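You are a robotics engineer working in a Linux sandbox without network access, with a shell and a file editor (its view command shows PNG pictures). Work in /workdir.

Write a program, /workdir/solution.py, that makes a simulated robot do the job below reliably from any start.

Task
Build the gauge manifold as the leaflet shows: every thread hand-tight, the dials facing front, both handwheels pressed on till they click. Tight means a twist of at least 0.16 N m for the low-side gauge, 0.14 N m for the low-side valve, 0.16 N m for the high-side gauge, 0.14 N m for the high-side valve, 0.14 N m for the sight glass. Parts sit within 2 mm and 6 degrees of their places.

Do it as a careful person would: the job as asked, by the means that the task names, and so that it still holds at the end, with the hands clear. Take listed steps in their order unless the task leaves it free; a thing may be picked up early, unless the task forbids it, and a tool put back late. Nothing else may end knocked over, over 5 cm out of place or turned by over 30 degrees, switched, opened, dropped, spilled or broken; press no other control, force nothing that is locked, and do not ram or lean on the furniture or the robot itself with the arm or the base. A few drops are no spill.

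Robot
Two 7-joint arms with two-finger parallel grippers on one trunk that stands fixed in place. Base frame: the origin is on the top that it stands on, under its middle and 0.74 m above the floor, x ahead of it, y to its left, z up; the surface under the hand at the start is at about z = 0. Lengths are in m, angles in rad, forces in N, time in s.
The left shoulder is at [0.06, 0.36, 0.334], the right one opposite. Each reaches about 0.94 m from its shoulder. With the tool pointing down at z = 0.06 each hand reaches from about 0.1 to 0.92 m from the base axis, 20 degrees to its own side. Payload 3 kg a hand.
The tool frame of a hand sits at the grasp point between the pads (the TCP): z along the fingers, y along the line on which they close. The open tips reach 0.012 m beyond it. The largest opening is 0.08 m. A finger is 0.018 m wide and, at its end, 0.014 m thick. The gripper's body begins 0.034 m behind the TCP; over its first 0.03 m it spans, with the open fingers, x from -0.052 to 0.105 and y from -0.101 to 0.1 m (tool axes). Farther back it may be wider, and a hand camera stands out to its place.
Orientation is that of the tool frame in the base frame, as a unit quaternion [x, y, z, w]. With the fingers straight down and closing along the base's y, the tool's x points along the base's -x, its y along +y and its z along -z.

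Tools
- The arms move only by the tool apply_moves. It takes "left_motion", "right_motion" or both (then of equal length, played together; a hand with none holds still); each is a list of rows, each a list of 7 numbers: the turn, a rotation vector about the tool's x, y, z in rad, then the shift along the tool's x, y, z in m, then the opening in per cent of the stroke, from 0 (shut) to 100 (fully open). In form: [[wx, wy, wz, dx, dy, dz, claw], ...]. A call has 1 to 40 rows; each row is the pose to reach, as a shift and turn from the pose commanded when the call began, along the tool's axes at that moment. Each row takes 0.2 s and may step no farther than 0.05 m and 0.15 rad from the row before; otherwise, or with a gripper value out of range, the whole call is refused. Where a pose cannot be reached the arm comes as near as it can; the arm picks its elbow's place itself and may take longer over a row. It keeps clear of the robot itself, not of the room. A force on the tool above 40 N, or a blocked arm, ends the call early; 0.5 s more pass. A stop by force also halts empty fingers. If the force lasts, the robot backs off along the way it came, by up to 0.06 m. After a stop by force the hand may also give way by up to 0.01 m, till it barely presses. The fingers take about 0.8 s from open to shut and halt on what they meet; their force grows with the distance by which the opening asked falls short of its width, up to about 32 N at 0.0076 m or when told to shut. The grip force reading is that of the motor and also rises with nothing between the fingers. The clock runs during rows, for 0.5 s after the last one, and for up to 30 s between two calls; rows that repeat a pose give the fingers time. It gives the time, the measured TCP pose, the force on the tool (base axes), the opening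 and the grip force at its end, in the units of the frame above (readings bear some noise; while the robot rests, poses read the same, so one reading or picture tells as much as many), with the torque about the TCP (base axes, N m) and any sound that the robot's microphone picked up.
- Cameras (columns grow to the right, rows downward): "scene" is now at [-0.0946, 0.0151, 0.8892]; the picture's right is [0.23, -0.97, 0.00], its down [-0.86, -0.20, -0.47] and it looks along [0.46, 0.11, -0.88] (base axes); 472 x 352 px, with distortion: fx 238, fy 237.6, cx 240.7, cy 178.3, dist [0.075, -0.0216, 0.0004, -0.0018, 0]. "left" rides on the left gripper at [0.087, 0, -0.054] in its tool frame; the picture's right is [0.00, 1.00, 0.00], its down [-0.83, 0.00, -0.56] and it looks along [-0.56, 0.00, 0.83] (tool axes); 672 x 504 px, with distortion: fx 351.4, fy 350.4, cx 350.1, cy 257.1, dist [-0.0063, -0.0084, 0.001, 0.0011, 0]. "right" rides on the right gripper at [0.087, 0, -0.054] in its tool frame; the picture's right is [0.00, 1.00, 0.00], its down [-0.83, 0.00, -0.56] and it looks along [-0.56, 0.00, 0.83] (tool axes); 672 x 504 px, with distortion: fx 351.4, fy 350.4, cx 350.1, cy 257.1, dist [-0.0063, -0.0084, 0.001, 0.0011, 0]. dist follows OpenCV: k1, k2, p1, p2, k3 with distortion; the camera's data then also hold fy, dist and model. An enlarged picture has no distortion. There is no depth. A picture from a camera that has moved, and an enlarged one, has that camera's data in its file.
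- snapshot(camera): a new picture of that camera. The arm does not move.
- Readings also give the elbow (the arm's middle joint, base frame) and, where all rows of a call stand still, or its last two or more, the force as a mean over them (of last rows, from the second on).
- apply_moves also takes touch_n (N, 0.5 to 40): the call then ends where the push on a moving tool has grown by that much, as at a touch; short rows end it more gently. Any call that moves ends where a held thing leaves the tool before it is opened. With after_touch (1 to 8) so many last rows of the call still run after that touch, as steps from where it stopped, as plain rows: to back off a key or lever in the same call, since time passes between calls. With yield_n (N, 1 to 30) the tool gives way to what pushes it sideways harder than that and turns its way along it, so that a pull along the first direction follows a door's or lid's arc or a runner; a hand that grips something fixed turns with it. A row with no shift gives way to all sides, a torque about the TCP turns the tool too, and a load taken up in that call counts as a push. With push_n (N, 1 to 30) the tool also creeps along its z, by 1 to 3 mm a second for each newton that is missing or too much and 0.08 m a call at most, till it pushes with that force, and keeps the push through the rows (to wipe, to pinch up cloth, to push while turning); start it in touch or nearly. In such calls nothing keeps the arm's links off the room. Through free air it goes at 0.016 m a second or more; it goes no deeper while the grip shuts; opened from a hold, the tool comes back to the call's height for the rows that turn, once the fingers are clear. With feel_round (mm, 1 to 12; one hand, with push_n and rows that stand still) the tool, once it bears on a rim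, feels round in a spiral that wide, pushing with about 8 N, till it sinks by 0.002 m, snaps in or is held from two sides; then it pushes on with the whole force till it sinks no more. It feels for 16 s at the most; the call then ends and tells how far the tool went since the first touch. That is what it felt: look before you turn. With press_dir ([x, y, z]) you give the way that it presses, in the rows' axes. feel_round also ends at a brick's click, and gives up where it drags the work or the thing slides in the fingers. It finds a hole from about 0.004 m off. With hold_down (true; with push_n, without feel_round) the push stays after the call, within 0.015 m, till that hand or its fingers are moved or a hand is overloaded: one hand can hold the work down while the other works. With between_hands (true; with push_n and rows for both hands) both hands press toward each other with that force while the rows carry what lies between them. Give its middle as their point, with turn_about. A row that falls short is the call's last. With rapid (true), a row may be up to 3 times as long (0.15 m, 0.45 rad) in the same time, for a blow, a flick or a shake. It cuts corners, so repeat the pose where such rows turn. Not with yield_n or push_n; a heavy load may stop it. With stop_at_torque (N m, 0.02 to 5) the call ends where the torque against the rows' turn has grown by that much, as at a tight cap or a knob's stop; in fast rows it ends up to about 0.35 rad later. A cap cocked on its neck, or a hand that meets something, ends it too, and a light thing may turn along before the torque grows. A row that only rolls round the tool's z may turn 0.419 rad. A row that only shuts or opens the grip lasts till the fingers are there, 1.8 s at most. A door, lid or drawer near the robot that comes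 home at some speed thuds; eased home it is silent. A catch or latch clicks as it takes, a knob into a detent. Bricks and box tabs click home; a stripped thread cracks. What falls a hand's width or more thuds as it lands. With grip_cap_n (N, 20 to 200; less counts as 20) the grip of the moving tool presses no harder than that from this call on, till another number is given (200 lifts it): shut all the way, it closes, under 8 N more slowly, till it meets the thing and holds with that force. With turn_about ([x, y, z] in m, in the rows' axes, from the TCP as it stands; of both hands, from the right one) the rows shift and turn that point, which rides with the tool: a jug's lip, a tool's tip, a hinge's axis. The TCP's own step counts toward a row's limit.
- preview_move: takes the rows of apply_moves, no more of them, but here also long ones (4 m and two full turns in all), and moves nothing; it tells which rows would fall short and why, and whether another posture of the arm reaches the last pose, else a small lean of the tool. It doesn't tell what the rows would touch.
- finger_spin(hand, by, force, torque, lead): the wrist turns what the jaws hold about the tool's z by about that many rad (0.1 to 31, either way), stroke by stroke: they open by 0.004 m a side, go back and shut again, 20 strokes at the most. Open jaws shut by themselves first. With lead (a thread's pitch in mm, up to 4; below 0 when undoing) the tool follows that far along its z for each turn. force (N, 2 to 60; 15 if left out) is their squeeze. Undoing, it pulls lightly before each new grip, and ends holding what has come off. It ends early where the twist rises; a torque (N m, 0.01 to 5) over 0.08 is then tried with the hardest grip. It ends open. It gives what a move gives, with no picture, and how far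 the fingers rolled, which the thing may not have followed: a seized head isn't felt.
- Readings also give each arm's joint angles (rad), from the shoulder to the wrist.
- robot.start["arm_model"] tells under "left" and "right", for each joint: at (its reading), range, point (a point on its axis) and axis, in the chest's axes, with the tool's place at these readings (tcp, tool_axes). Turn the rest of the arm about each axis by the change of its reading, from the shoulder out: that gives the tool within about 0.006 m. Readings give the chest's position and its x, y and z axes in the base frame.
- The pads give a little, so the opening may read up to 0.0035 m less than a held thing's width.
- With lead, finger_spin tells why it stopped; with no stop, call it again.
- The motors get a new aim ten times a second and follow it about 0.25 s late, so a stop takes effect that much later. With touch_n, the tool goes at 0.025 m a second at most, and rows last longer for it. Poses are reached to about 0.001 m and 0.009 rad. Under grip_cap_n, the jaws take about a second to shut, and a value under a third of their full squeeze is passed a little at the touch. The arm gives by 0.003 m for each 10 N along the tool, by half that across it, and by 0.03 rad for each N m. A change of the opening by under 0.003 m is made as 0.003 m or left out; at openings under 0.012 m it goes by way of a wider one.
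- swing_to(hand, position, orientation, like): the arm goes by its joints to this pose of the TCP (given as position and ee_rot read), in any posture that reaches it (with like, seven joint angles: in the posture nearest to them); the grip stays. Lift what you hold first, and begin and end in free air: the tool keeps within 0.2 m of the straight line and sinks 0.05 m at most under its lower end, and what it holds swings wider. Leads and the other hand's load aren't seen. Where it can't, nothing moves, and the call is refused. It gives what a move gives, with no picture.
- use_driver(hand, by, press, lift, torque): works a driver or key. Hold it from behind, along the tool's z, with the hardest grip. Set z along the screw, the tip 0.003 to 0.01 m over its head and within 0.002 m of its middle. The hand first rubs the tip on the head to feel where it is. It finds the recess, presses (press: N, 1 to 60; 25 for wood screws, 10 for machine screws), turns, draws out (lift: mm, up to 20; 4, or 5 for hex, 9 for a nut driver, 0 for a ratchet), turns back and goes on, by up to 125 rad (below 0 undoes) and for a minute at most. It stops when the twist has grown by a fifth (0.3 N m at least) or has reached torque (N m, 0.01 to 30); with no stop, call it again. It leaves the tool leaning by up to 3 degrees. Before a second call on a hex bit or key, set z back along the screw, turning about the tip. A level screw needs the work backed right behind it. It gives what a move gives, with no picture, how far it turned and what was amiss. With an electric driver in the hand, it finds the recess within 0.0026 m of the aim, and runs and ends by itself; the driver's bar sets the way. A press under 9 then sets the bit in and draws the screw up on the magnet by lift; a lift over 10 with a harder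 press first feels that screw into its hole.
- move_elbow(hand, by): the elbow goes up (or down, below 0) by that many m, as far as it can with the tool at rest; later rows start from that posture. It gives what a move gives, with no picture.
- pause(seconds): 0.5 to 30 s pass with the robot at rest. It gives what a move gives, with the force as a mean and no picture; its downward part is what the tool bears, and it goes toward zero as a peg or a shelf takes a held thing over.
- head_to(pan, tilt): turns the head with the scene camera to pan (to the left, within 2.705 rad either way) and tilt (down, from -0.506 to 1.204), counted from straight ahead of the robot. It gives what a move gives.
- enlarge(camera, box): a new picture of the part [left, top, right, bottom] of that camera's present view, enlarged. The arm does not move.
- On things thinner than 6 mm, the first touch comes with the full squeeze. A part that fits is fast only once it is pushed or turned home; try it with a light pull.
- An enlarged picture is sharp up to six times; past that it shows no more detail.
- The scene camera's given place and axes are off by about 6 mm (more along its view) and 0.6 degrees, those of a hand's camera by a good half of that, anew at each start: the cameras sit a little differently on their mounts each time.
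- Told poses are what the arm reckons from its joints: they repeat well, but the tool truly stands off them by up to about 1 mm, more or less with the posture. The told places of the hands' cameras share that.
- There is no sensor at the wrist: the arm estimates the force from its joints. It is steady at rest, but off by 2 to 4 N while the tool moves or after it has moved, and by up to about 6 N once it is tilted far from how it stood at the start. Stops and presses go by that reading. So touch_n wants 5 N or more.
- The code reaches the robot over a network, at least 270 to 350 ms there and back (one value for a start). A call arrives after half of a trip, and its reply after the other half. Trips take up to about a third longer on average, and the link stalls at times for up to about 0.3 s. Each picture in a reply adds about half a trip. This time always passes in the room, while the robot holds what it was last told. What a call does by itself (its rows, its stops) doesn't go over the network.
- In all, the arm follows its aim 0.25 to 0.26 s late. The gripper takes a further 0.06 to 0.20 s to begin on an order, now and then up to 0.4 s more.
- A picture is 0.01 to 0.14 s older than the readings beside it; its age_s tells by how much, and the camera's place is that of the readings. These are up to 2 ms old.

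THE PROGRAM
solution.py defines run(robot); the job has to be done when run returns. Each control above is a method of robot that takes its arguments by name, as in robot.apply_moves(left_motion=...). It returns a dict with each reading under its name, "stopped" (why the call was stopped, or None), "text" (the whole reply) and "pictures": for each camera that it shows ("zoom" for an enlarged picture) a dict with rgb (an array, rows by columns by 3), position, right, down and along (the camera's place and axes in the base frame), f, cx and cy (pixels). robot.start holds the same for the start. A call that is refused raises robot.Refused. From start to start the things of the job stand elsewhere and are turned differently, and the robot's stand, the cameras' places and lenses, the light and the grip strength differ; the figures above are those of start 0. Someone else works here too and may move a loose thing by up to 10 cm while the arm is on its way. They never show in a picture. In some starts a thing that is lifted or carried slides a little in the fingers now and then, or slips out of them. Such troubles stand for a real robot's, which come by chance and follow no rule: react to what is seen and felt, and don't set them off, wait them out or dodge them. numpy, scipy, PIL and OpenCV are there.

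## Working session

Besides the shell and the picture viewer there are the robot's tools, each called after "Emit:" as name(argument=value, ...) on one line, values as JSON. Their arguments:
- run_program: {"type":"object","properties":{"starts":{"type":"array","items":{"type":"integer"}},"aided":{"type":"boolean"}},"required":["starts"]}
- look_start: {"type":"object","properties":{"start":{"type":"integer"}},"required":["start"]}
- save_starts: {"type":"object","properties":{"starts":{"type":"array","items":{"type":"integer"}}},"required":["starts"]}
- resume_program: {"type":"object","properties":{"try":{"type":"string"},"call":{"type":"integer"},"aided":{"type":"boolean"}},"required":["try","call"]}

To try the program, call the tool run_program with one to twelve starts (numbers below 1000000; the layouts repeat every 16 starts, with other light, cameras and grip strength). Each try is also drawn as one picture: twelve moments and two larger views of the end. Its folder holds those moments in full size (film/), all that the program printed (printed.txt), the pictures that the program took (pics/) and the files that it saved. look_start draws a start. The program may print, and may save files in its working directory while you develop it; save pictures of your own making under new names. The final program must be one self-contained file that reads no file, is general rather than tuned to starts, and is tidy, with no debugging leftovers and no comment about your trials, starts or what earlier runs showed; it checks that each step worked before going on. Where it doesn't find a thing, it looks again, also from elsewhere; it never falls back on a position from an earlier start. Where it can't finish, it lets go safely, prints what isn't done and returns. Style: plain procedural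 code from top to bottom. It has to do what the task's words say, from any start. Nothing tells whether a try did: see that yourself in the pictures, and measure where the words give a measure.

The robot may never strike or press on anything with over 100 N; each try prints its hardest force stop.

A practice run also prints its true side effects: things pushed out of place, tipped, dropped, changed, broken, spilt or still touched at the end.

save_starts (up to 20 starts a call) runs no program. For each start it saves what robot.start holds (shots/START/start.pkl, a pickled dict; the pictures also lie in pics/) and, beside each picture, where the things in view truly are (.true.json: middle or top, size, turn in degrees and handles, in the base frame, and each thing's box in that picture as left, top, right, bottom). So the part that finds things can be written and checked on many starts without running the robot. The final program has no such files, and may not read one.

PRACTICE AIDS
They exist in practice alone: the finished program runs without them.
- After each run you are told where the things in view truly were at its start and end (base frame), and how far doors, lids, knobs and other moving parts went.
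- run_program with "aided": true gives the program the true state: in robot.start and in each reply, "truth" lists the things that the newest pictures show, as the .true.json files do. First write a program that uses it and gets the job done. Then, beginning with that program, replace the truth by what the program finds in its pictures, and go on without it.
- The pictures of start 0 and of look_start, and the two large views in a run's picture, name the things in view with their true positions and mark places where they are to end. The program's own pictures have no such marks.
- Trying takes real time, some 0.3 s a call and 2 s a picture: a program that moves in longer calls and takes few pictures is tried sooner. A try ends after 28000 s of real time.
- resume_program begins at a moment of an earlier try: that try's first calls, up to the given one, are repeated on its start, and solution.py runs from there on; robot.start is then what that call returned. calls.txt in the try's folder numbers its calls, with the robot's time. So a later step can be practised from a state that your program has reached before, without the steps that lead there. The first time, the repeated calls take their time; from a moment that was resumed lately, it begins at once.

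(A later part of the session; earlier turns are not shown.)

```bash
cd /workdir && sed -n 1310,1709p solution.py
```

```text
def holds(hand, across):
    return across - 0.0045 < width(hand) < across + 0.004


def check_grasp(hand, across):
    if not holds(hand, across):
        raise Setback("the fingers did not close on it as they should")


def grasp(hand, across):
    set_opening(hand, 0)
    check_grasp(hand, across)


def pick_up(name, job):
    hand, grip = job["hand"], job["grip"]
    park(other(hand))
    set_opening(hand, grip["opening"])
    travel(hand, job["posture"])
    before = S["at"][name]
    picture = photograph(hand, around(heart_of(name, before), kind_of(name)["size"] / 2 + 0.012))
    pose, scores = refine(name, before, [picture] + S["views"][name], [0.002] * 3 + [0.05] * 3)
    if scores[0] < 0.72 - 0.05 * S["doubt"]:
        raise Setback("it is no longer where it was")
    goal = frame((pose @ inv(before) @ job["start"] - job["start"])[:3, 3]) @ job["start"]
    S["tried"].append(goal)
    if not move(hand, goal, touch_n=8):
        raise Setback("the hand could not get to it")
    set_opening(hand, 0)
    if grip["rough"]:
        grip = dict(grip, across=max(width(hand), 0.013))
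    check_grasp(hand, grip["across"])
    lift(name, hand, grip)


def lift(name, hand, grip):
    start = tool(hand)
    move(hand, along(Z, 0.02) @ start, touch_n=15)
    if tool(hand)[2, 3] < start[2, 3] + 0.012:
        raise Setback("it could not be lifted")
    S["held"] = dict(name=name, hand=hand, pose=inv(grip["pose"]), grip=grip)
    del S["at"][name], S["views"][name]
    move(hand, LIFT @ start)
    check_hold()


def check_hold():
    held = S["held"]
    if not holds(held["hand"], held["grip"]["across"]):
        raise Setback("it slipped out of the fingers")


def measure_hold():
    """Finds how the part sits in the fingers now."""
    held = S["held"]
    check_hold()
    hand, twist = tool(held["hand"]), 0.06 if held["grip"]["across"] > 0.05 else 0.01
    pose, score, _ = glance(held["hand"], held["name"], hand @ held["pose"], [0.0015, 0.0003, 0.002, twist, 0.08, twist], hand[:3, :3])
    if score > 0.7:
        held["pose"] = inv(hand) @ pose
        held["grip"] = dict(held["grip"], pose=inv(held["pose"]))
    return score > 0.7


def tool_for(goal):
    """The tool pose that brings the held part to the goal; a round part may have any turn about its axis."""
    held = S["held"]
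    if PARTS[held["name"]][0] != "gauge":
        goal = goal @ about(Z, yaw_of(inv(goal) @ tool(held["hand"]) @ held["pose"]))
    return goal @ inv(held["pose"])


def lower_into(goal, depth):
    """Lowers the held part into its hole, feeling round for it if it bears on the rim; tells whether it went in."""
    held = S["held"]
    hand, sink, end = held["hand"], kind_of(held["name"])["sink"], tool_for(goal)

    def is_in():
        return (tool(hand) @ held["pose"])[2, 3] < goal[2, 3] + depth - 0.45 * sink

    move(hand, along(Z, depth + 0.004) @ end, touch_n=8)
    move(hand, along(Z, depth - sink - 0.001) @ end, touch_n=6)
    check_hold()
    if not is_in():
        play(hand, np.zeros((10, 6)), push_n=8, feel_round=4, press_dir=-tool(hand)[2, :3])
    measure_hold()
    return is_in()


def put_down(job):
    """Takes the held part to its place, lets go and backs away; returns the part's pose."""
    held, hand, goal = S["held"], job["hand"], job["goal"]
    travel(hand, job["put"])
    if not job["depth"]:
        measure_hold()
        move(hand, along(Z, -0.002) @ tool_for(goal), touch_n=6)
    else:
        for _ in range(3):
            if not measure_hold():
                raise Setback("it sits badly in the fingers")
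            if clearance(along(Z, 0.002) @ tool_for(goal), hand_balls(held["grip"]["opening"]), obstacles()) < 0:
                raise Setback("it has shifted too far in the fingers")
            if lower_into(goal, job["depth"]):
                break
            move(hand, ABOVE @ tool(hand))
        else:
            raise Setback("it would not go in")
    pose = tool(hand) @ held["pose"]
    if job["depth"]:
        pose = goal @ frame((job["depth"] - kind_of(held["name"])["sink"]) * Z, np.radians(yaw_of(inv(goal) @ pose)) * Z)
    set_opening(hand, held["grip"]["opening"])
    S["held"], S["at"][held["name"]], S["turned"][held["name"]] = None, pose, 0
    move(hand, tool(hand) @ HOVER)
    return pose


def in_the_way(name, points, possible):
    """The loose part near the points without which, and the still nearer ones, a step becomes possible; None if there is none."""
    known = dict(S["at"])
    distances = {part: norm(heart_of(part, pose) - points, axis=1).min() for part, pose in known.items() if part != name and part not in S["done"]}
    culprit = None
    for part in sorted(distances, key=distances.get):
        del S["at"][part]
        if distances[part] < 0.2 and possible():
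            culprit = part
            break
    S["at"] = known
    return culprit


def handy_move(name, places=None, legs=3):
    """The first move of a way over spare places to one of the places, with the cost of the whole way; or None."""
    spots = spare_places(name)
    job = plan(name, S["at"][name], spots)
    if job is None or places is None:
        return job
    for _ in range(legs - 1):
        places = dict(spots, cost=spots["cost"] + onward_costs(name, spots["pose"], places))
        job = plan(name, S["at"][name], places)
        if job:
            return job
    return None


def carry(name, job):
    pick_up(name, job)
    pose = put_down(job)
    S["tried"].clear()
    return pose


def shove(name, job):
    """Pushes a part that the fingers cannot get round into the open."""
    hand = job["hand"]
    park(other(hand))
    set_opening(hand, 0)
    travel(hand, job["posture"])
    if move(hand, job["start"], touch_n=8):
        move(hand, job["end"], touch_n=8)
        S["at"][name] = frame((tool(hand) - job["start"])[:3, 3] * (0.9, 0.9, 0)) @ S["at"][name]
    del S["views"][name]
    move(hand, ABOVE @ tool(hand), touch_n=15)


def make_way(name, places=None, chain=()):
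    """Moves a part to a handier spot, or else a neighbour that is in the way; tells whether it was the part itself."""
    locate(name)
    here = heart_of(name, S["at"][name])[None]
    means = [(carry, lambda: handy_move(name), here), (shove, lambda: plan_push(name), here)]
    if places:
        ends = np.vstack([here, places["pose"][:, :3, 3]])
        means.insert(0, (carry, lambda: plan(name, S["at"][name], places) or handy_move(name, places), ends))
    for action, planner, points in means:
        job = planner()
        if job:
            action(name, job)
            return True
        neighbour = in_the_way(name, points, planner)
        if neighbour and neighbour not in chain:
            make_way(neighbour, None, chain + (name,))
            return False
    raise Setback(f"no grip was found for the {name}")


def free_early(name):
    """Moves a part to a free patch now if it would be hard to get at once the parts before it are in place."""
    for _ in range(4):
        survey()
        if name not in S["at"]:
            return
        known, earlier = S["at"], list(PARTS)[:list(PARTS).index(name)]
        S["at"] = {part: home_of(part) for part in earlier}
        later = plan(name, known[name], spare_places(name))
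        S["at"] = {}
        now = plan(name, known[name], spare_places(name))
        S["at"] = known
        if now is None or later and later["cost"] < now["cost"] + 2 or make_way(name):
            return


def bring(name, mouths, yaws=range(0, 360, 15), lean=72):
    """Stands the part in one of these holes, by way of a spare place if it is hard to take there straight."""
    for attempt in range(8):
        locate(name)
        if any(stands_in(name, mouth) for mouth in mouths):
            return
        places = places_in(name, mouths, yaws, lean)
        job = plan(name, S["at"][name], places)
        if job and job["cost"] > 5.5 + 2 * attempt + 3 * S["doubt"]:
            job = min(job, handy_move(name, places, 2) or job, key=lambda job: job["cost"])
        if job is None:
            make_way(name, places)
        else:
            confirm(job["hand"], name, carry(name, job))
    raise Setback("it did not stay in its hole")


def come_over(name, height, opening, sweeps):
    """Brings a hand straight over the part's place; returns the hand, the tool's pose at that height and its sweep."""
    offer = plan_over(name, height, opening, sweeps)
    if offer is None:
        neighbour = in_the_way(name, mouth_of(name)[None, :3, 3], lambda: plan_over(name, height, opening, sweeps))
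        if neighbour:
            make_way(neighbour)
        raise Setback("no hand could get over its place")
    hand, posture, goal, sweep = offer
    park(other(hand))
    set_opening(hand, opening)
    travel(hand, posture)
    return hand, goal, sweep


def straddle(name):
    """Lowers an open hand round the head of a part in its hole; returns the hand, its sweep and the roll that suits the head."""
    height, opening, _, sweeps, _ = kind_of(name)["head"]
    hand, goal, sweep = come_over(name, height, opening, sweeps)
    if not move(hand, goal, touch_n=8):
        raise Setback("the hand met something on its way down")
    move(hand, goal)
    return hand, sweep, 0 if PARTS[name][0] == "glass" else np.radians(yaw_of(inv(goal) @ S["at"][name] @ about(Y, 180)) + 90)


def screw_in(name):
    """Turns a part that stands in its hole clockwise, stroke by stroke, till it is tight."""
    _, opening, across, _, period = kind_of(name)["head"]
    is_gauge, full = PARTS[name][0] == "gauge", 2 * PI * kind_of(name)["turns"]
    short, last, torque = (0.15, 0.3, 0.3) if is_gauge else (1.5, PI / 3, 0.22)
    hand, sweep, flats = straddle(name)
    at, tight = 0, False
    for _ in range(45):
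        at += roll(hand, (flats + 0.15) % period - 0.15 - at)
        grasp(hand, across)
        left, start = full - S["turned"][name], at
        if left > 1.25 * short:
            at += roll(hand, min(sweep - at, left - short), stop_at_torque=0.5)
        if left - (at - start) < 1.25 * short and at < sweep - 0.12 or "torque" in str(S["reply"]["stopped"]):
            before, by = tool(hand), np.clip(sweep - at, 0.15, last)
            tight = "torque asked" in str(call("finger_spin", hand=hand, by=by, force=25, torque=torque, lead=1)["stopped"])
            at += np.radians(yaw_of(inv(before) @ tool(hand)))
        S["turned"][name] += at - start
        flats = at
        set_opening(hand, opening)
        if tight:
            break
    yaw = (yaw_of(inv(home_of(name)) @ tool(hand) @ about(Y, 180)) + 180) % 180 - 90
    move(hand, tool(hand) @ HOVER)
    confirm(hand, name, home_of(name) @ about(Z, yaw))
    if not tight:
        raise Setback("it did not get tight")


def take_out(name):
    """Turns a tight part back till it is off its thread, and lifts it out of its hole."""
    _, opening, across, _, period = kind_of(name)["head"]
    hand, _, flats = straddle(name)
    at = 0
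    for _ in range(30):
        set_opening(hand, opening)
        at += roll(hand, (flats - 0.15) % period + 0.15 - at)
        grasp(hand, across)
        hold, gone = inv(tool(hand)) @ S["at"][name], roll(hand, -at, stop_at_torque=0.6)
        at = flats = at + gone
        S["at"][name] = tool(hand) @ hold
        S["turned"][name] += gone
        if S["turned"][name] < (0.3 if S["reply"]["stopped"] else -2):
            break
    S["turned"][name] = 0
    lift(name, hand, dict(pose=inv(hold), across=across, opening=opening, cost=0, rough=False))


def press_on(name):
    """Presses a handwheel that sits on its stem home with the fingertips."""
    top = kind_of(name)["seat"] + 0.016 + 0.012
    hand, goal, _ = come_over(name, top + 0.002, 0, (0,))
    move(hand, along(Z, -0.004) @ goal, touch_n=6)
    if not S["clicked"]:
        play(hand, np.zeros((15, 6)), push_n=30)
    move(hand, goal @ HOVER)
    confirm(hand, name, home_of(name))
    if not S["clicked"]:
        raise Setback("it did not click")


def askew(name):
    """By how many degrees a gauge's dial misses the front."""
    return abs(yaw_of(inv(S["bench"]) @ S["at"][name])) if PARTS[name][0] == "gauge" else 0


def sits_wrong(name):
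    """Whether a part that is tight got so too early, or with its dial turned from the front."""
    if askew(name) > 5 or S["turned"][name] < 4.5 * PI and S["at"][name][2, 3] > kind_of(name)["seat"] + 0.002:
        return True
    return PARTS[name][0] == "gauge" and look_closely(name) and askew(name) > 30


def install(name):
    """Puts one part in its place, fastens it and checks how it sits."""
    kind, mouth = PARTS[name][0], mouth_of(name)
    survey()
    locate(name)
    if not stands_in(name, mouth):
        if kind == "gauge":
            bring(name, racks(name))
        S["clicked"] = False
        bring(name, [mouth], *{"gauge": ([1], 12), "wheel": (range(0, 360, 15), 50)}.get(kind, ()))
    S["turned"].setdefault(name, 0)
    press_on(name) if kind == "wheel" else screw_in(name)
    if not stands_in(name, mouth):
        raise Setback("it does not sit as it should")
    if kind != "wheel" and sits_wrong(name):
        take_out(name)
        raise Setback("it got tight in the wrong place")
    S["done"].add(name)


def let_go():
    """Lowers the held part straight down onto whatever is under it, and lets go."""
    held = S["held"]
    hand = held["hand"]
    move(hand, along(Z, -tool(hand)[2, 3]) @ tool(hand), touch_n=6)
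    set_opening(hand, width(hand) + 0.016)
    S["held"] = None
    move(hand, LIFT @ tool(hand), touch_n=15)


def recover():
    """After a setback: sets down what a hand carries, or else lets go and backs away from whatever is near."""
    held = S["held"]
    if held and width(held["hand"]) > 0.009:
        held["grip"] = dict(held["grip"], across=width(held["hand"]), opening=min(width(held["hand"]) + 0.016, 0.08))
        places = spare_places(held["name"])
        job = plan(held["name"], None, dict(places, cost=places["cost"] + 6 * S["doubt"] * (places["depth"] > 0)))
        let_go() if job is None else put_down(job)
    S["held"] = None
    for hand in set(HANDS) - S["parked"]:
        if not S["opening"][hand]:
            set_opening(hand, width(hand) + 0.015)
        if clearance(tool(hand), hand_balls(width(hand)), obstacles()) < 0.03:
            move(hand, tool(hand) @ HOVER, touch_n=15)


def persist(step, *names, tries=10):
    """Tries a step till it works out; tells whether it did."""
    for attempt in range(tries):
        S["doubt"] = 0.4 * attempt
        try:
            if attempt:
                recover()
            step(*names)
            return True
        except (Setback, ValueError, LookupError, cv2.error) as setback:
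            print(*names, "-", setback)
            for name in names:
                S["views"].pop(name, None)
    return False


def run(robot):
    start = robot.start
    S.clear()
    S.update(robot=robot, reply=start, lens=start["pictures"], at={}, views={}, turned={}, done=set(), parked=set(), tried=[],
             held=None, overview=(None, None), clicked=False, doubt=0, dice=np.random.default_rng(0), opening=dict.fromkeys(HANDS, 0.08))
    S["arm"] = {hand: read_arm(hand) for hand in HANDS}
    S["mount"] = {hand: inv(tool(hand)) @ camera_in(S["lens"][hand]) for hand in HANDS}
    S["fix"] = dict.fromkeys(S["lens"], np.eye(4))
    S["grips"] = {kind: make_grips(kind) for kind in KINDS}

    if persist(set_up, tries=3):
        for name in PARTS:
            persist(free_early, name, tries=3)
        for name in PARTS:
            if not persist(install, name):
                break
    if not persist(recover, tries=3) and S["held"]:
        persist(let_go, tries=1)
    for hand in HANDS:
        persist(park, hand, tries=2)
    missing = [name for name in PARTS if name not in S["done"]]
    print("Not done: " + ", ".join(missing) if missing else "The gauge manifold is built.")
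```

Emit:
run_program(starts=[102,103,105,107,108,109,110,111,112,113,116,122])

```text
start 102: the program ran to its end; ended at 1169 s after 596 calls; force stops 0; side effects: none; picture: runs/035_start102/film.png
truly, at the start (base frame, m): sight glass middle [0.306, 0.044, 0.011], turned -80.0 degrees; low-side valve middle [0.136, 0.131, 0.011], turned 136.0 degrees; high-side valve middle [0.427, 0.061, 0.011], turned -147.0 degrees; low-side handwheel middle [0.255, 0.208, 0.008], turned 102.0 degrees; high-side handwheel middle [0.223, 0.079, 0.008], turned -153.0 degrees; low-side gauge middle [0.404, 0.33, 0.046], turned 104.0 degrees; high-side gauge middle [0.41, -0.025, 0.052], turned -90.0 degrees; leaflet middle [0.598, 0.123, 0.133], turned -88.0 degrees; blue coupling middle [0.352, -0.263, 0.008], turned -173.0 degrees; green coupling middle [0.307, -0.178, 0.008], turned -173.0 degrees; hose chart middle [0.639, -0.45, 0.133], turned -90.0 degrees
truly, at the end (base frame, m): sight glass middle [0.355, 0.17, 0.048], turned -150.0 degrees; low-side valve middle [0.355, 0.288, 0.056], turned -57.0 degrees; high-side valve middle [0.355, 0.052, 0.056], turned 74.0 degrees; low-side handwheel middle [0.355, 0.288, 0.074], turned 107.0 degrees; high-side handwheel middle [0.355, 0.052, 0.074], turned -146.0 degrees; low-side gauge middle [0.355, 0.222, 0.082], turned -89.0 degrees; high-side gauge middle [0.355, 0.118, 0.082], turned -89.0 degrees
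The gauge manifold is built.

start 103: the program did not end by itself; ended at 95 s after 45 calls; force stops 0; side effects: none; picture: runs/035_start103/film.png
truly, at the start (base frame, m): sight glass middle [0.471, 0.068, 0.011], turned 120.0 degrees; low-side valve middle [0.191, 0.088, 0.011], turned -85.0 degrees; high-side valve middle [0.295, -0.068, 0.011], turned 141.0 degrees; low-side handwheel middle [0.213, 0.182, 0.008], turned 93.0 degrees; high-side handwheel middle [0.216, -0.023, 0.008], turned -13.0 degrees; low-side gauge middle [0.406, 0.309, 0.013], turned -118.0 degrees; high-side gauge middle [0.41, -0.125, 0.052], turned -90.0 degrees; leaflet middle [0.615, 0.124, 0.133], turned -88.0 degrees; blue coupling middle [0.352, -0.362, 0.008], turned -173.0 degrees; green coupling middle [0.307, -0.277, 0.008], turned -173.0 degrees; red coupling middle [0.262, -0.342, 0.008], turned -173.0 degrees; yellow coupling middle [0.217, -0.232, 0.008], turned -173.0 degrees; hose chart middle [0.639, -0.55, 0.133], turned -90.0 degrees
truly, at the end (base frame, m): sight glass middle [0.471, 0.068, 0.011], turned 120.0 degrees; low-side valve middle [0.191, 0.088, 0.011], turned -85.0 degrees; high-side valve middle [0.295, -0.068, 0.011], turned 141.0 degrees; low-side handwheel middle [0.213, 0.182, 0.008], turned 93.0 degrees; high-side handwheel middle [0.216, -0.023, 0.008], turned -13.0 degrees; low-side gauge middle [0.406, 0.309, 0.013], turned -118.0 degrees; high-side gauge middle [0.41, -0.125, 0.052], turned -90.0 degrees; leaflet middle [0.615, 0.124, 0.133], turned -88.0 degrees; green coupling middle [0.307, -0.277, 0.008], turned -173.0 degrees; yellow coupling middle [0.217, -0.232, 0.008], turned -173.0 degrees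; blue coupling middle [0.352, -0.362, 0.008], turned -173.0 degrees; red coupling middle [0.262, -0.342, 0.008], turned -173.0 degrees

start 105: the program ran to its end; ended at 1096 s after 582 calls; force stops 0; side effects: none; picture: runs/035_start105/film.png
truly, at the start (base frame, m): sight glass middle [0.352, -0.032, 0.011], turned -21.0 degrees; low-side valve middle [0.248, 0.323, 0.011], turned -179.0 degrees; high-side valve middle [0.075, -0.145, 0.011], turned 64.0 degrees; low-side handwheel middle [0.118, 0.15, 0.008], turned -75.0 degrees; high-side handwheel middle [0.104, -0.001, 0.008], turned -108.0 degrees; low-side gauge middle [0.306, 0.232, 0.046], turned 105.0 degrees; high-side gauge middle [0.31, -0.125, 0.052], turned -90.0 degrees; leaflet middle [0.527, 0.066, 0.133], turned -90.0 degrees; hose chart middle [0.539, -0.55, 0.133], turned -90.0 degrees; blue coupling middle [0.252, -0.363, 0.008], turned -173.0 degrees; green coupling middle [0.207, -0.278, 0.008], turned -173.0 degrees; red coupling middle [0.162, -0.343, 0.008], turned -173.0 degrees
truly, at the end (base frame, m): sight glass middle [0.255, 0.07, 0.048], turned 40.0 degrees; high-side valve middle [0.255, -0.048, 0.056], turned 30.0 degrees; low-side handwheel middle [0.255, 0.188, 0.074], turned -140.0 degrees; high-side handwheel middle [0.255, -0.048, 0.074], turned -104.0 degrees; low-side gauge middle [0.255, 0.122, 0.082], turned -89.0 degrees; high-side gauge middle [0.255, 0.018, 0.082], turned -89.0 degrees
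The gauge manifold is built.

start 107: the program ran to its end; ended at 1353 s after 732 calls; force stops 0; side effects: none; picture: runs/035_start107/film.png
truly, at the start (base frame, m): sight glass middle [0.334, 0.068, 0.011], turned 170.0 degrees; low-side valve middle [0.065, 0.127, 0.011], turned -87.0 degrees; high-side valve middle [0.12, 0.059, 0.011], turned 170.0 degrees; low-side handwheel middle [0.156, 0.173, 0.008], turned 159.0 degrees; high-side handwheel middle [0.146, -0.02, 0.008], turned 14.0 degrees; low-side gauge middle [0.295, 0.28, 0.046], turned -54.0 degrees; high-side gauge middle [0.31, -0.075, 0.052], turned -90.0 degrees; leaflet middle [0.5, 0.193, 0.133], turned -91.0 degrees; green coupling middle [0.207, -0.227, 0.008], turned -173.0 degrees; blue coupling middle [0.252, -0.312, 0.008], turned -173.0 degrees; hose chart middle [0.539, -0.5, 0.133], turned -90.0 degrees
truly, at the end (base frame, m): sight glass middle [0.255, 0.12, 0.048], turned -71.0 degrees; high-side valve middle [0.255, 0.002, 0.056], turned 59.0 degrees; low-side handwheel middle [0.255, 0.238, 0.074], turned 50.0 degrees; high-side handwheel middle [0.255, 0.002, 0.074], turned 31.0 degrees; low-side gauge middle [0.255, 0.172, 0.082], turned -89.0 degrees; high-side gauge middle [0.255, 0.068, 0.082], turned -89.0 degrees
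high-side valve - the left arm found no way to its goal
high-side handwheel - it has shifted too far in the fingers
high-side gauge - it slipped out of the fingers
The gauge manifold is built.

start 108: the program ran to its end; ended at 1066 s after 518 calls; force stops 0; side effects: none; picture: runs/035_start108/film.png
truly, at the start (base frame, m): sight glass middle [0.212, -0.149, 0.011], turned -130.0 degrees; low-side valve middle [0.258, 0.204, 0.011], turned -156.0 degrees; high-side valve middle [0.288, 0.076, 0.011], turned -153.0 degrees; low-side handwheel middle [0.204, 0.087, 0.008], turned -69.0 degrees; high-side handwheel middle [0.246, -0.053, 0.008], turned 85.0 degrees; low-side gauge middle [0.425, 0.177, 0.014], turned 98.0 degrees; high-side gauge middle [0.415, -0.051, 0.013], turned -40.0 degrees; leaflet middle [0.616, 0.007, 0.133], turned -93.0 degrees; hose chart middle [0.639, -0.55, 0.133], turned -90.0 degrees; blue coupling middle [0.352, -0.363, 0.008], turned -173.0 degrees; green coupling middle [0.307, -0.278, 0.008], turned -173.0 degrees
truly, at the end (base frame, m): sight glass middle [0.355, 0.07, 0.048], turned -161.0 degrees; high-side valve middle [0.355, -0.048, 0.056], turned 33.0 degrees; low-side handwheel middle [0.355, 0.188, 0.074], turned -90.0 degrees; high-side handwheel middle [0.355, -0.048, 0.074], turned 93.0 degrees; low-side gauge middle [0.355, 0.122, 0.082], turned -89.0 degrees; high-side gauge middle [0.355, 0.018, 0.082], turned -89.0 degrees
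high-side gauge - it could not be lifted
The gauge manifold is built.

start 109: the program ran to its end; ended at 1224 s after 584 calls; force stops 1, the hardest at 40 N; side effects: none; picture: runs/035_start109/film.png
truly, at the start (base frame, m): sight glass middle [0.295, -0.268, 0.011], turned -24.0 degrees; low-side valve middle [0.367, 0.046, 0.011], turned 153.0 degrees; high-side valve middle [0.089, -0.036, 0.011], turned 111.0 degrees; low-side handwheel middle [0.15, 0.127, 0.008], turned -100.0 degrees; high-side handwheel middle [0.18, -0.019, 0.008], turned -130.0 degrees; low-side gauge middle [0.36, 0.215, 0.052], turned -90.0 degrees; high-side gauge middle [0.358, -0.111, 0.013], turned -1.0 degrees; leaflet middle [0.55, -0.029, 0.133], turned -89.0 degrees; blue coupling middle [0.302, -0.413, 0.008], turned -173.0 degrees; green coupling middle [0.257, -0.328, 0.008], turned -173.0 degrees; hose chart middle [0.589, -0.6, 0.133], turned -90.0 degrees; yellow coupling middle [0.167, -0.283, 0.008], turned -173.0 degrees
truly, at the end (base frame, m): sight glass middle [0.305, 0.02, 0.048], turned -149.0 degrees; high-side valve middle [0.305, -0.098, 0.056], turned 50.0 degrees; low-side handwheel middle [0.305, 0.138, 0.074], turned -108.0 degrees; high-side handwheel middle [0.305, -0.098, 0.074], turned -76.0 degrees; low-side gauge middle [0.305, 0.072, 0.082], turned -89.0 degrees; high-side gauge middle [0.305, -0.032, 0.082], turned -89.0 degrees
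high-side gauge - the hand could not get to it
The gauge manifold is built.

start 110: the program ran to its end; ended at 1189 s after 594 calls; force stops 0; side effects: none; picture: runs/035_start110/film.png
truly, at the start (base frame, m): sight glass middle [0.243, 0.15, 0.011], turned 179.0 degrees; low-side valve middle [0.355, 0.123, 0.014], turned 4.0 degrees; high-side valve middle [0.232, -0.118, 0.011], turned 144.0 degrees; low-side handwheel middle [0.156, 0.131, 0.008], turned 134.0 degrees; high-side handwheel middle [0.134, -0.014, 0.008], turned -101.0 degrees; low-side gauge middle [0.36, 0.215, 0.052], turned -90.0 degrees; high-side gauge middle [0.38, -0.126, 0.013], turned 111.0 degrees; leaflet middle [0.567, 0.046, 0.133], turned -87.0 degrees; green coupling middle [0.257, -0.328, 0.008], turned -173.0 degrees; blue coupling middle [0.302, -0.413, 0.008], turned -173.0 degrees
truly, at the end (base frame, m): sight glass middle [0.305, 0.02, 0.048], turned 165.0 degrees; high-side valve middle [0.305, -0.098, 0.056], turned -31.0 degrees; low-side handwheel middle [0.305, 0.138, 0.074], turned 68.0 degrees; high-side handwheel middle [0.305, -0.098, 0.074], turned -93.0 degrees; low-side gauge middle [0.305, 0.072, 0.082], turned -89.0 degrees; high-side gauge middle [0.305, -0.032, 0.082], turned -89.0 degrees
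high-side valve - it slipped out of the fingers
high-side gauge - it has shifted too far in the fingers
The gauge manifold is built.

start 111: the program ran to its end; ended at 1171 s after 569 calls; force stops 0; side effects: none; picture: runs/035_start111/film.png
truly, at the start (base frame, m): sight glass middle [0.315, -0.217, 0.011], turned 59.0 degrees; low-side valve middle [0.446, 0.083, 0.011], turned 1.0 degrees; high-side valve middle [0.251, 0.152, 0.011], turned -179.0 degrees; low-side handwheel middle [0.131, 0.122, 0.008], turned -162.0 degrees; high-side handwheel middle [0.209, 0.02, 0.008], turned 59.0 degrees; low-side gauge middle [0.409, 0.381, 0.013], turned 113.0 degrees; high-side gauge middle [0.41, -0.125, 0.052], turned -90.0 degrees; leaflet middle [0.621, 0.112, 0.133], turned -93.0 degrees; hose chart middle [0.639, -0.55, 0.133], turned -90.0 degrees; blue coupling middle [0.352, -0.363, 0.008], turned -173.0 degrees; green coupling middle [0.307, -0.278, 0.008], turned -173.0 degrees
truly, at the end (base frame, m): sight glass middle [0.355, 0.07, 0.048], turned 81.0 degrees; low-side valve middle [0.355, 0.188, 0.056], turned -40.0 degrees; high-side valve middle [0.355, -0.048, 0.056], turned 54.0 degrees; low-side handwheel middle [0.355, 0.188, 0.074], turned -169.0 degrees; high-side handwheel middle [0.355, -0.048, 0.074], turned 127.0 degrees; low-side gauge middle [0.355, 0.122, 0.082], turned -89.0 degrees; high-side gauge middle [0.355, 0.018, 0.082], turned -89.0 degrees
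sight glass - the fingers did not close on it as they should
The gauge manifold is built.

start 112: the program ran to its end; ended at 1204 s after 566 calls; force stops 0; side effects: none; picture: runs/035_start112/film.png
truly, at the start (base frame, m): sight glass middle [0.256, -0.191, 0.011], turned -19.0 degrees; low-side valve middle [0.349, 0.123, 0.011], turned -58.0 degrees; high-side valve middle [0.106, 0.148, 0.011], turned -44.0 degrees; low-side handwheel middle [0.129, 0.219, 0.008], turned -48.0 degrees; high-side handwheel middle [0.145, 0.016, 0.008], turned 65.0 degrees; low-side gauge middle [0.388, 0.4, 0.013], turned 67.0 degrees; high-side gauge middle [0.323, -0.028, 0.013], turned -110.0 degrees; leaflet middle [0.518, 0.118, 0.133], turned -88.0 degrees; hose chart middle [0.539, -0.5, 0.133], turned -90.0 degrees; blue coupling middle [0.252, -0.312, 0.008], turned -173.0 degrees; green coupling middle [0.207, -0.227, 0.008], turned -173.0 degrees
truly, at the end (base frame, m): sight glass middle [0.255, 0.12, 0.048], turned 138.0 degrees; low-side valve middle [0.255, 0.238, 0.056], turned -69.0 degrees; high-side valve middle [0.255, 0.002, 0.056], turned 49.0 degrees; low-side handwheel middle [0.255, 0.238, 0.074], turned -58.0 degrees; high-side handwheel middle [0.255, 0.002, 0.074], turned 103.0 degrees; low-side gauge middle [0.255, 0.172, 0.082], turned -89.0 degrees; high-side gauge middle [0.255, 0.068, 0.082], turned -89.0 degrees
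The gauge manifold is built.

start 113: the program ran to its end; ended at 1172 s after 561 calls; force stops 0; side effects: none; picture: runs/035_start113/film.png
truly, at the start (base frame, m): sight glass middle [0.481, 0.068, 0.011], turned -56.0 degrees; low-side valve middle [0.384, 0.366, 0.011], turned 171.0 degrees; high-side valve middle [0.114, -0.098, 0.011], turned 180.0 degrees; low-side handwheel middle [0.184, 0.122, 0.008], turned -94.0 degrees; high-side handwheel middle [0.227, -0.027, 0.008], turned 101.0 degrees; low-side gauge middle [0.439, 0.188, 0.013], turned -116.0 degrees; high-side gauge middle [0.41, -0.125, 0.052], turned -90.0 degrees; leaflet middle [0.621, 0.032, 0.133], turned -90.0 degrees; hose chart middle [0.639, -0.55, 0.133], turned -90.0 degrees; blue coupling middle [0.352, -0.362, 0.008], turned -173.0 degrees; green coupling middle [0.307, -0.277, 0.008], turned -173.0 degrees
truly, at the end (base frame, m): sight glass middle [0.355, 0.07, 0.048], turned 39.0 degrees; high-side valve middle [0.355, -0.048, 0.056], turned 32.0 degrees; low-side handwheel middle [0.355, 0.188, 0.074], turned -103.0 degrees; high-side handwheel middle [0.355, -0.048, 0.074], turned 110.0 degrees; low-side gauge middle [0.355, 0.122, 0.082], turned -89.0 degrees; high-side gauge middle [0.355, 0.018, 0.082], turned -89.0 degrees
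The gauge manifold is built.

start 116: the program ran to its end; ended at 1120 s after 587 calls; force stops 0; side effects: none; picture: runs/035_start116/film.png
truly, at the start (base frame, m): sight glass middle [0.243, -0.004, 0.011], turned 21.0 degrees; low-side valve middle [0.164, 0.191, 0.011], turned 127.0 degrees; high-side valve middle [0.452, -0.002, 0.011], turned 118.0 degrees; low-side handwheel middle [0.201, 0.106, 0.008], turned -106.0 degrees; high-side handwheel middle [0.221, -0.127, 0.008], turned -77.0 degrees; low-side gauge middle [0.41, 0.165, 0.052], turned -90.0 degrees; high-side gauge middle [0.399, -0.172, 0.046], turned -81.0 degrees; leaflet middle [0.613, -0.076, 0.133], turned -89.0 degrees; blue coupling middle [0.352, -0.462, 0.008], turned -173.0 degrees; green coupling middle [0.307, -0.377, 0.008], turned -173.0 degrees; red coupling middle [0.262, -0.442, 0.008], turned -173.0 degrees; hose chart middle [0.639, -0.65, 0.133], turned -90.0 degrees; yellow coupling middle [0.217, -0.332, 0.008], turned -173.0 degrees
truly, at the end (base frame, m): sight glass middle [0.355, -0.03, 0.048], turned 41.0 degrees; high-side valve middle [0.355, -0.148, 0.056], turned 159.0 degrees; low-side handwheel middle [0.355, 0.088, 0.074], turned -100.0 degrees; high-side handwheel middle [0.355, -0.148, 0.074], turned -98.0 degrees; low-side gauge middle [0.355, 0.022, 0.082], turned -89.0 degrees; high-side gauge middle [0.355, -0.082, 0.082], turned -89.0 degrees
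The gauge manifold is built.

start 122: the program ran to its end; ended at 1098 s after 526 calls; force stops 1, the hardest at 60 N; side effects: none; picture: runs/035_start122/film.png
truly, at the start (base frame, m): sight glass middle [0.389, 0.022, 0.011], turned -121.0 degrees; low-side valve middle [0.26, 0.164, 0.011], turned 77.0 degrees; high-side valve middle [0.367, -0.1, 0.011], turned 56.0 degrees; low-side handwheel middle [0.155, 0.032, 0.008], turned -101.0 degrees; high-side handwheel middle [0.168, -0.045, 0.008], turned -159.0 degrees; low-side gauge middle [0.363, 0.119, 0.019], turned 150.0 degrees; high-side gauge middle [0.344, -0.203, 0.046], turned -176.0 degrees; leaflet middle [0.556, -0.036, 0.133], turned -97.0 degrees; hose chart middle [0.589, -0.6, 0.133], turned -90.0 degrees; blue coupling middle [0.302, -0.413, 0.008], turned -173.0 degrees; green coupling middle [0.257, -0.328, 0.008], turned -173.0 degrees
truly, at the end (base frame, m): sight glass middle [0.305, 0.02, 0.048], turned -76.0 degrees; high-side valve middle [0.305, -0.098, 0.056], turned 49.0 degrees; low-side handwheel middle [0.305, 0.138, 0.074], turned -112.0 degrees; high-side handwheel middle [0.305, -0.098, 0.074], turned -78.0 degrees; low-side gauge middle [0.305, 0.072, 0.082], turned -89.0 degrees; high-side gauge middle [0.305, -0.032, 0.082], turned -89.0 degrees
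The gauge manifold is built.
```

```bash
cd /workdir && ls -la runs/035_start103 runs/035_start103/pics | head -70 && echo ---- && cat runs/035_start103/printed.txt && echo ---- && cut -c1-260 runs/035_start103/calls.txt
```

```text
runs/035_start103:
total 1352
drwxr-xr-x  4 agent agent    4096 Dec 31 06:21 .
drwxr-xr-x 80 agent agent    4096 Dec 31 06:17 ..
-rw-r--r--  1 agent agent     814 Jan  1  1970 calls.txt
drwxr-xr-x  2 agent agent    4096 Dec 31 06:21 film
-rw-r--r--  1 agent agent 1272187 Jan  1  1970 film.png
drwxr-xr-x  2 agent agent    4096 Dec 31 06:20 pics
-rw-r--r--  1 agent agent       0 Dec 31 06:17 printed.txt
-rw-r--r--  1 agent agent   86988 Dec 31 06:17 solution.py

runs/035_start103/pics:
total 9188
drwxr-xr-x 2 agent agent   4096 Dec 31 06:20 .
drwxr-xr-x 4 agent agent   4096 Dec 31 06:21 ..
-rw-r--r-- 1 agent agent    267 Jan  1  1970 000_left.json
-rw-r--r-- 1 agent agent 506661 Jan  1  1970 000_left.png
-rw-r--r-- 1 agent agent    271 Jan  1  1970 000_right.json
-rw-r--r-- 1 agent agent 462723 Jan  1  1970 000_right.png
-rw-r--r-- 1 agent agent    275 Jan  1  1970 000_scene.json
-rw-r--r-- 1 agent agent 207582 Jan  1  1970 000_scene.png
-rw-r--r-- 1 agent agent    198 Jan  1  1970 004_zoom.json
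-rw-r--r-- 1 agent agent 192014 Jan  1  1970 004_zoom.png
-rw-r--r-- 1 agent agent    199 Jan  1  1970 005_zoom.json
-rw-r--r-- 1 agent agent 183005 Jan  1  1970 005_zoom.png
-rw-r--r-- 1 agent agent    198 Jan  1  1970 006_zoom.json
-rw-r--r-- 1 agent agent 230153 Jan  1  1970 006_zoom.png
-rw-r--r-- 1 agent agent    199 Jan  1  1970 007_zoom.json
-rw-r--r-- 1 agent agent 183115 Jan  1  1970 007_zoom.png
-rw-r--r-- 1 agent agent    199 Jan  1  1970 008_zoom.json
-rw-r--r-- 1 agent agent 236878 Jan  1  1970 008_zoom.png
-rw-r--r-- 1 agent agent    200 Jan  1  1970 009_zoom.json
-rw-r--r-- 1 agent agent 205416 Jan  1  1970 009_zoom.png
-rw-r--r-- 1 agent agent    198 Jan  1  1970 013_zoom.json
-rw-r--r-- 1 agent agent 483483 Jan  1  1970 013_zoom.png
-rw-r--r-- 1 agent agent    197 Jan  1  1970 016_zoom.json
-rw-r--r-- 1 agent agent 489152 Jan  1  1970 016_zoom.png
-rw-r--r-- 1 agent agent    196 Jan  1  1970 018_zoom.json
-rw-r--r-- 1 agent agent 501387 Jan  1  1970 018_zoom.png
-rw-r--r-- 1 agent agent    196 Jan  1  1970 021_zoom.json
-rw-r--r-- 1 agent agent 494724 Jan  1  1970 021_zoom.png
-rw-r--r-- 1 agent agent    195 Jan  1  1970 026_zoom.json
-rw-r--r-- 1 agent agent 467748 Jan  1  1970 026_zoom.png
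-rw-r--r-- 1 agent agent    197 Jan  1  1970 029_zoom.json
-rw-r--r-- 1 agent agent 472806 Jan  1  1970 029_zoom.png
-rw-r--r-- 1 agent agent    201 Jan  1  1970 032_zoom.json
-rw-r--r-- 1 agent agent 460319 Jan  1  1970 032_zoom.png
-rw-r--r-- 1 agent agent    197 Jan  1  1970 034_zoom.json
-rw-r--r-- 1 agent agent 483214 Jan  1  1970 034_zoom.png
-rw-r--r-- 1 agent agent    198 Jan  1  1970 038_zoom.json
-rw-r--r-- 1 agent agent 192752 Jan  1  1970 038_zoom.png
-rw-r--r-- 1 agent agent    199 Jan  1  1970 039_zoom.json
-rw-r--r-- 1 agent agent 183225 Jan  1  1970 039_zoom.png
-rw-r--r-- 1 agent agent    198 Jan  1  1970 040_zoom.json
-rw-r--r-- 1 agent agent 230392 Jan  1  1970 040_zoom.png
-rw-r--r-- 1 agent agent    198 Jan  1  1970 041_zoom.json
-rw-r--r-- 1 agent agent 183011 Jan  1  1970 041_zoom.png
-rw-r--r-- 1 agent agent    199 Jan  1  1970 042_zoom.json
-rw-r--r-- 1 agent agent 237031 Jan  1  1970 042_zoom.png
-rw-r--r-- 1 agent agent    200 Jan  1  1970 043_zoom.json
-rw-r--r-- 1 agent agent 206845 Jan  1  1970 043_zoom.png
-rw-r--r-- 1 agent agent    197 Jan  1  1970 048_zoom.json
-rw-r--r-- 1 agent agent 429736 Jan  1  1970 048_zoom.png
-rw-r--r-- 1 agent agent    198 Jan  1  1970 050_zoom.json
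-rw-r--r-- 1 agent agent 433207 Jan  1  1970 050_zoom.png
-rw-r--r-- 1 agent agent    200 Jan  1  1970 054_zoom.json
-rw-r--r-- 1 agent agent 441350 Jan  1  1970 054_zoom.png
-rw-r--r-- 1 agent agent    199 Jan  1  1970 056_zoom.json
-rw-r--r-- 1 agent agent 444130 Jan  1  1970 056_zoom.png
----
----
1 4.0 s swing_to
2 6.8 s swing_to
3 7.2 s enlarge
4 7.7 s enlarge
5 8.2 s enlarge
6 8.7 s enlarge
7 9.2 s enlarge
8 9.8 s enlarge
9 17.6 s swing_to
10 20.5 s swing_to
11 20.9 s enlarge
12 25.2 s swing_to
13 25.6 s enlarge
14 29.1 s swing_to
15 29.4 s enlarge
16 35.5 s swing_to
17 35.9 s enlarge
18 40.4 s swing_to
19 42.5 s swing_to
20 44.5 s swing_to
21 44.9 s enlarge
22 48.3 s swing_to
23 48.6 s enlarge
24 54.6 s swing_to
25 55.0 s enlarge
26 58.7 s swing_to
27 59.1 s enlarge
28 67.2 s swing_to
29 69.8 s swing_to
30 70.1 s enlarge
31 70.6 s enlarge
32 71.1 s enlarge
33 71.7 s enlarge
34 72.2 s enlarge
35 72.7 s enlarge
36 75.7 s swing_to
37 78.7 s swing_to
38 79.0 s enlarge
39 81.7 s swing_to
40 82.0 s enlarge
41 89.6 s swing_to
42 91.8 s swing_to
43 92.1 s enlarge
44 94.2 s swing_to
45 94.5 s enlarge
```

View /workdir/runs/035_start103/film.png

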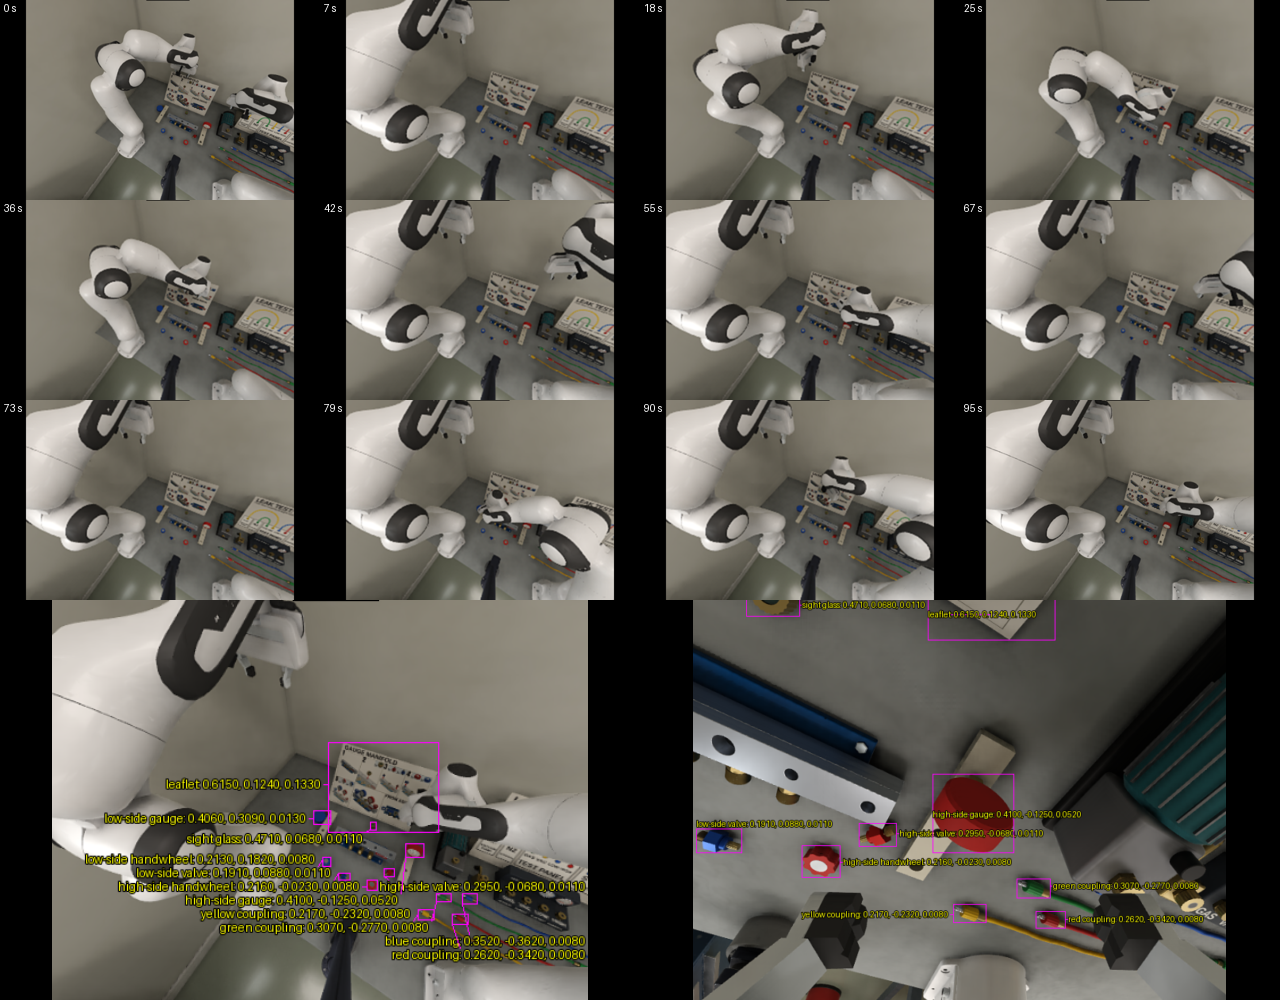

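```bash
cd /workdir && free -m; nproc; cat /sys/fs/cgroup/memory.max /sys/fs/cgroup/memory.peak /sys/fs/cgroup/memory.events 2>/dev/null; cat /sys/fs/cgroup/memory/memory.limit_in_bytes /sys/fs/cgroup/memory/memory.max_usage_in_bytes /sys/fs/cgroup/memory/memory.oom_control 2>/dev/null; ulimit -a | egrep 'mem|stack|cpu'; df -h /workdir | tail -1; for r in runs/035_*; do echo $r $(stat -c %y $r/printed.txt | cut -c12-19) $(stat -c %y $r | cut -c12-19); done
```

```text
               total        used        free      shared  buff/cache   available
Mem:            3984         302        3749          13         112        3681
Swap:              0           0           0
2
9223372036854771712
4004450304
oom_kill_disable 0
under_oom 0
oom_kill 0
max locked memory           (kbytes, -l) 8192
max memory size             (kbytes, -m) unlimited
stack size                  (kbytes, -s) 8192
cpu time                   (seconds, -t) unlimited
virtual memory              (kbytes, -v) unlimited
/dev/vda        252G  8.4G   73G  11% /
runs/035_start102 06:45:27 06:46:08
runs/035_start103 06:17:19 06:21:17
runs/035_start105 06:43:41 06:44:20
runs/035_start107 06:49:28 06:50:09
runs/035_start108 06:42:34 06:43:17
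runs/035_start109 06:45:47 06:46:28
runs/035_start110 06:44:47 06:45:28
runs/035_start111 06:45:49 06:46:30
runs/035_start112 06:46:29 06:47:08
runs/035_start113 06:45:42 06:46:24
runs/035_start116 06:43:42 06:44:22
runs/035_start122 06:44:14 06:44:51
```

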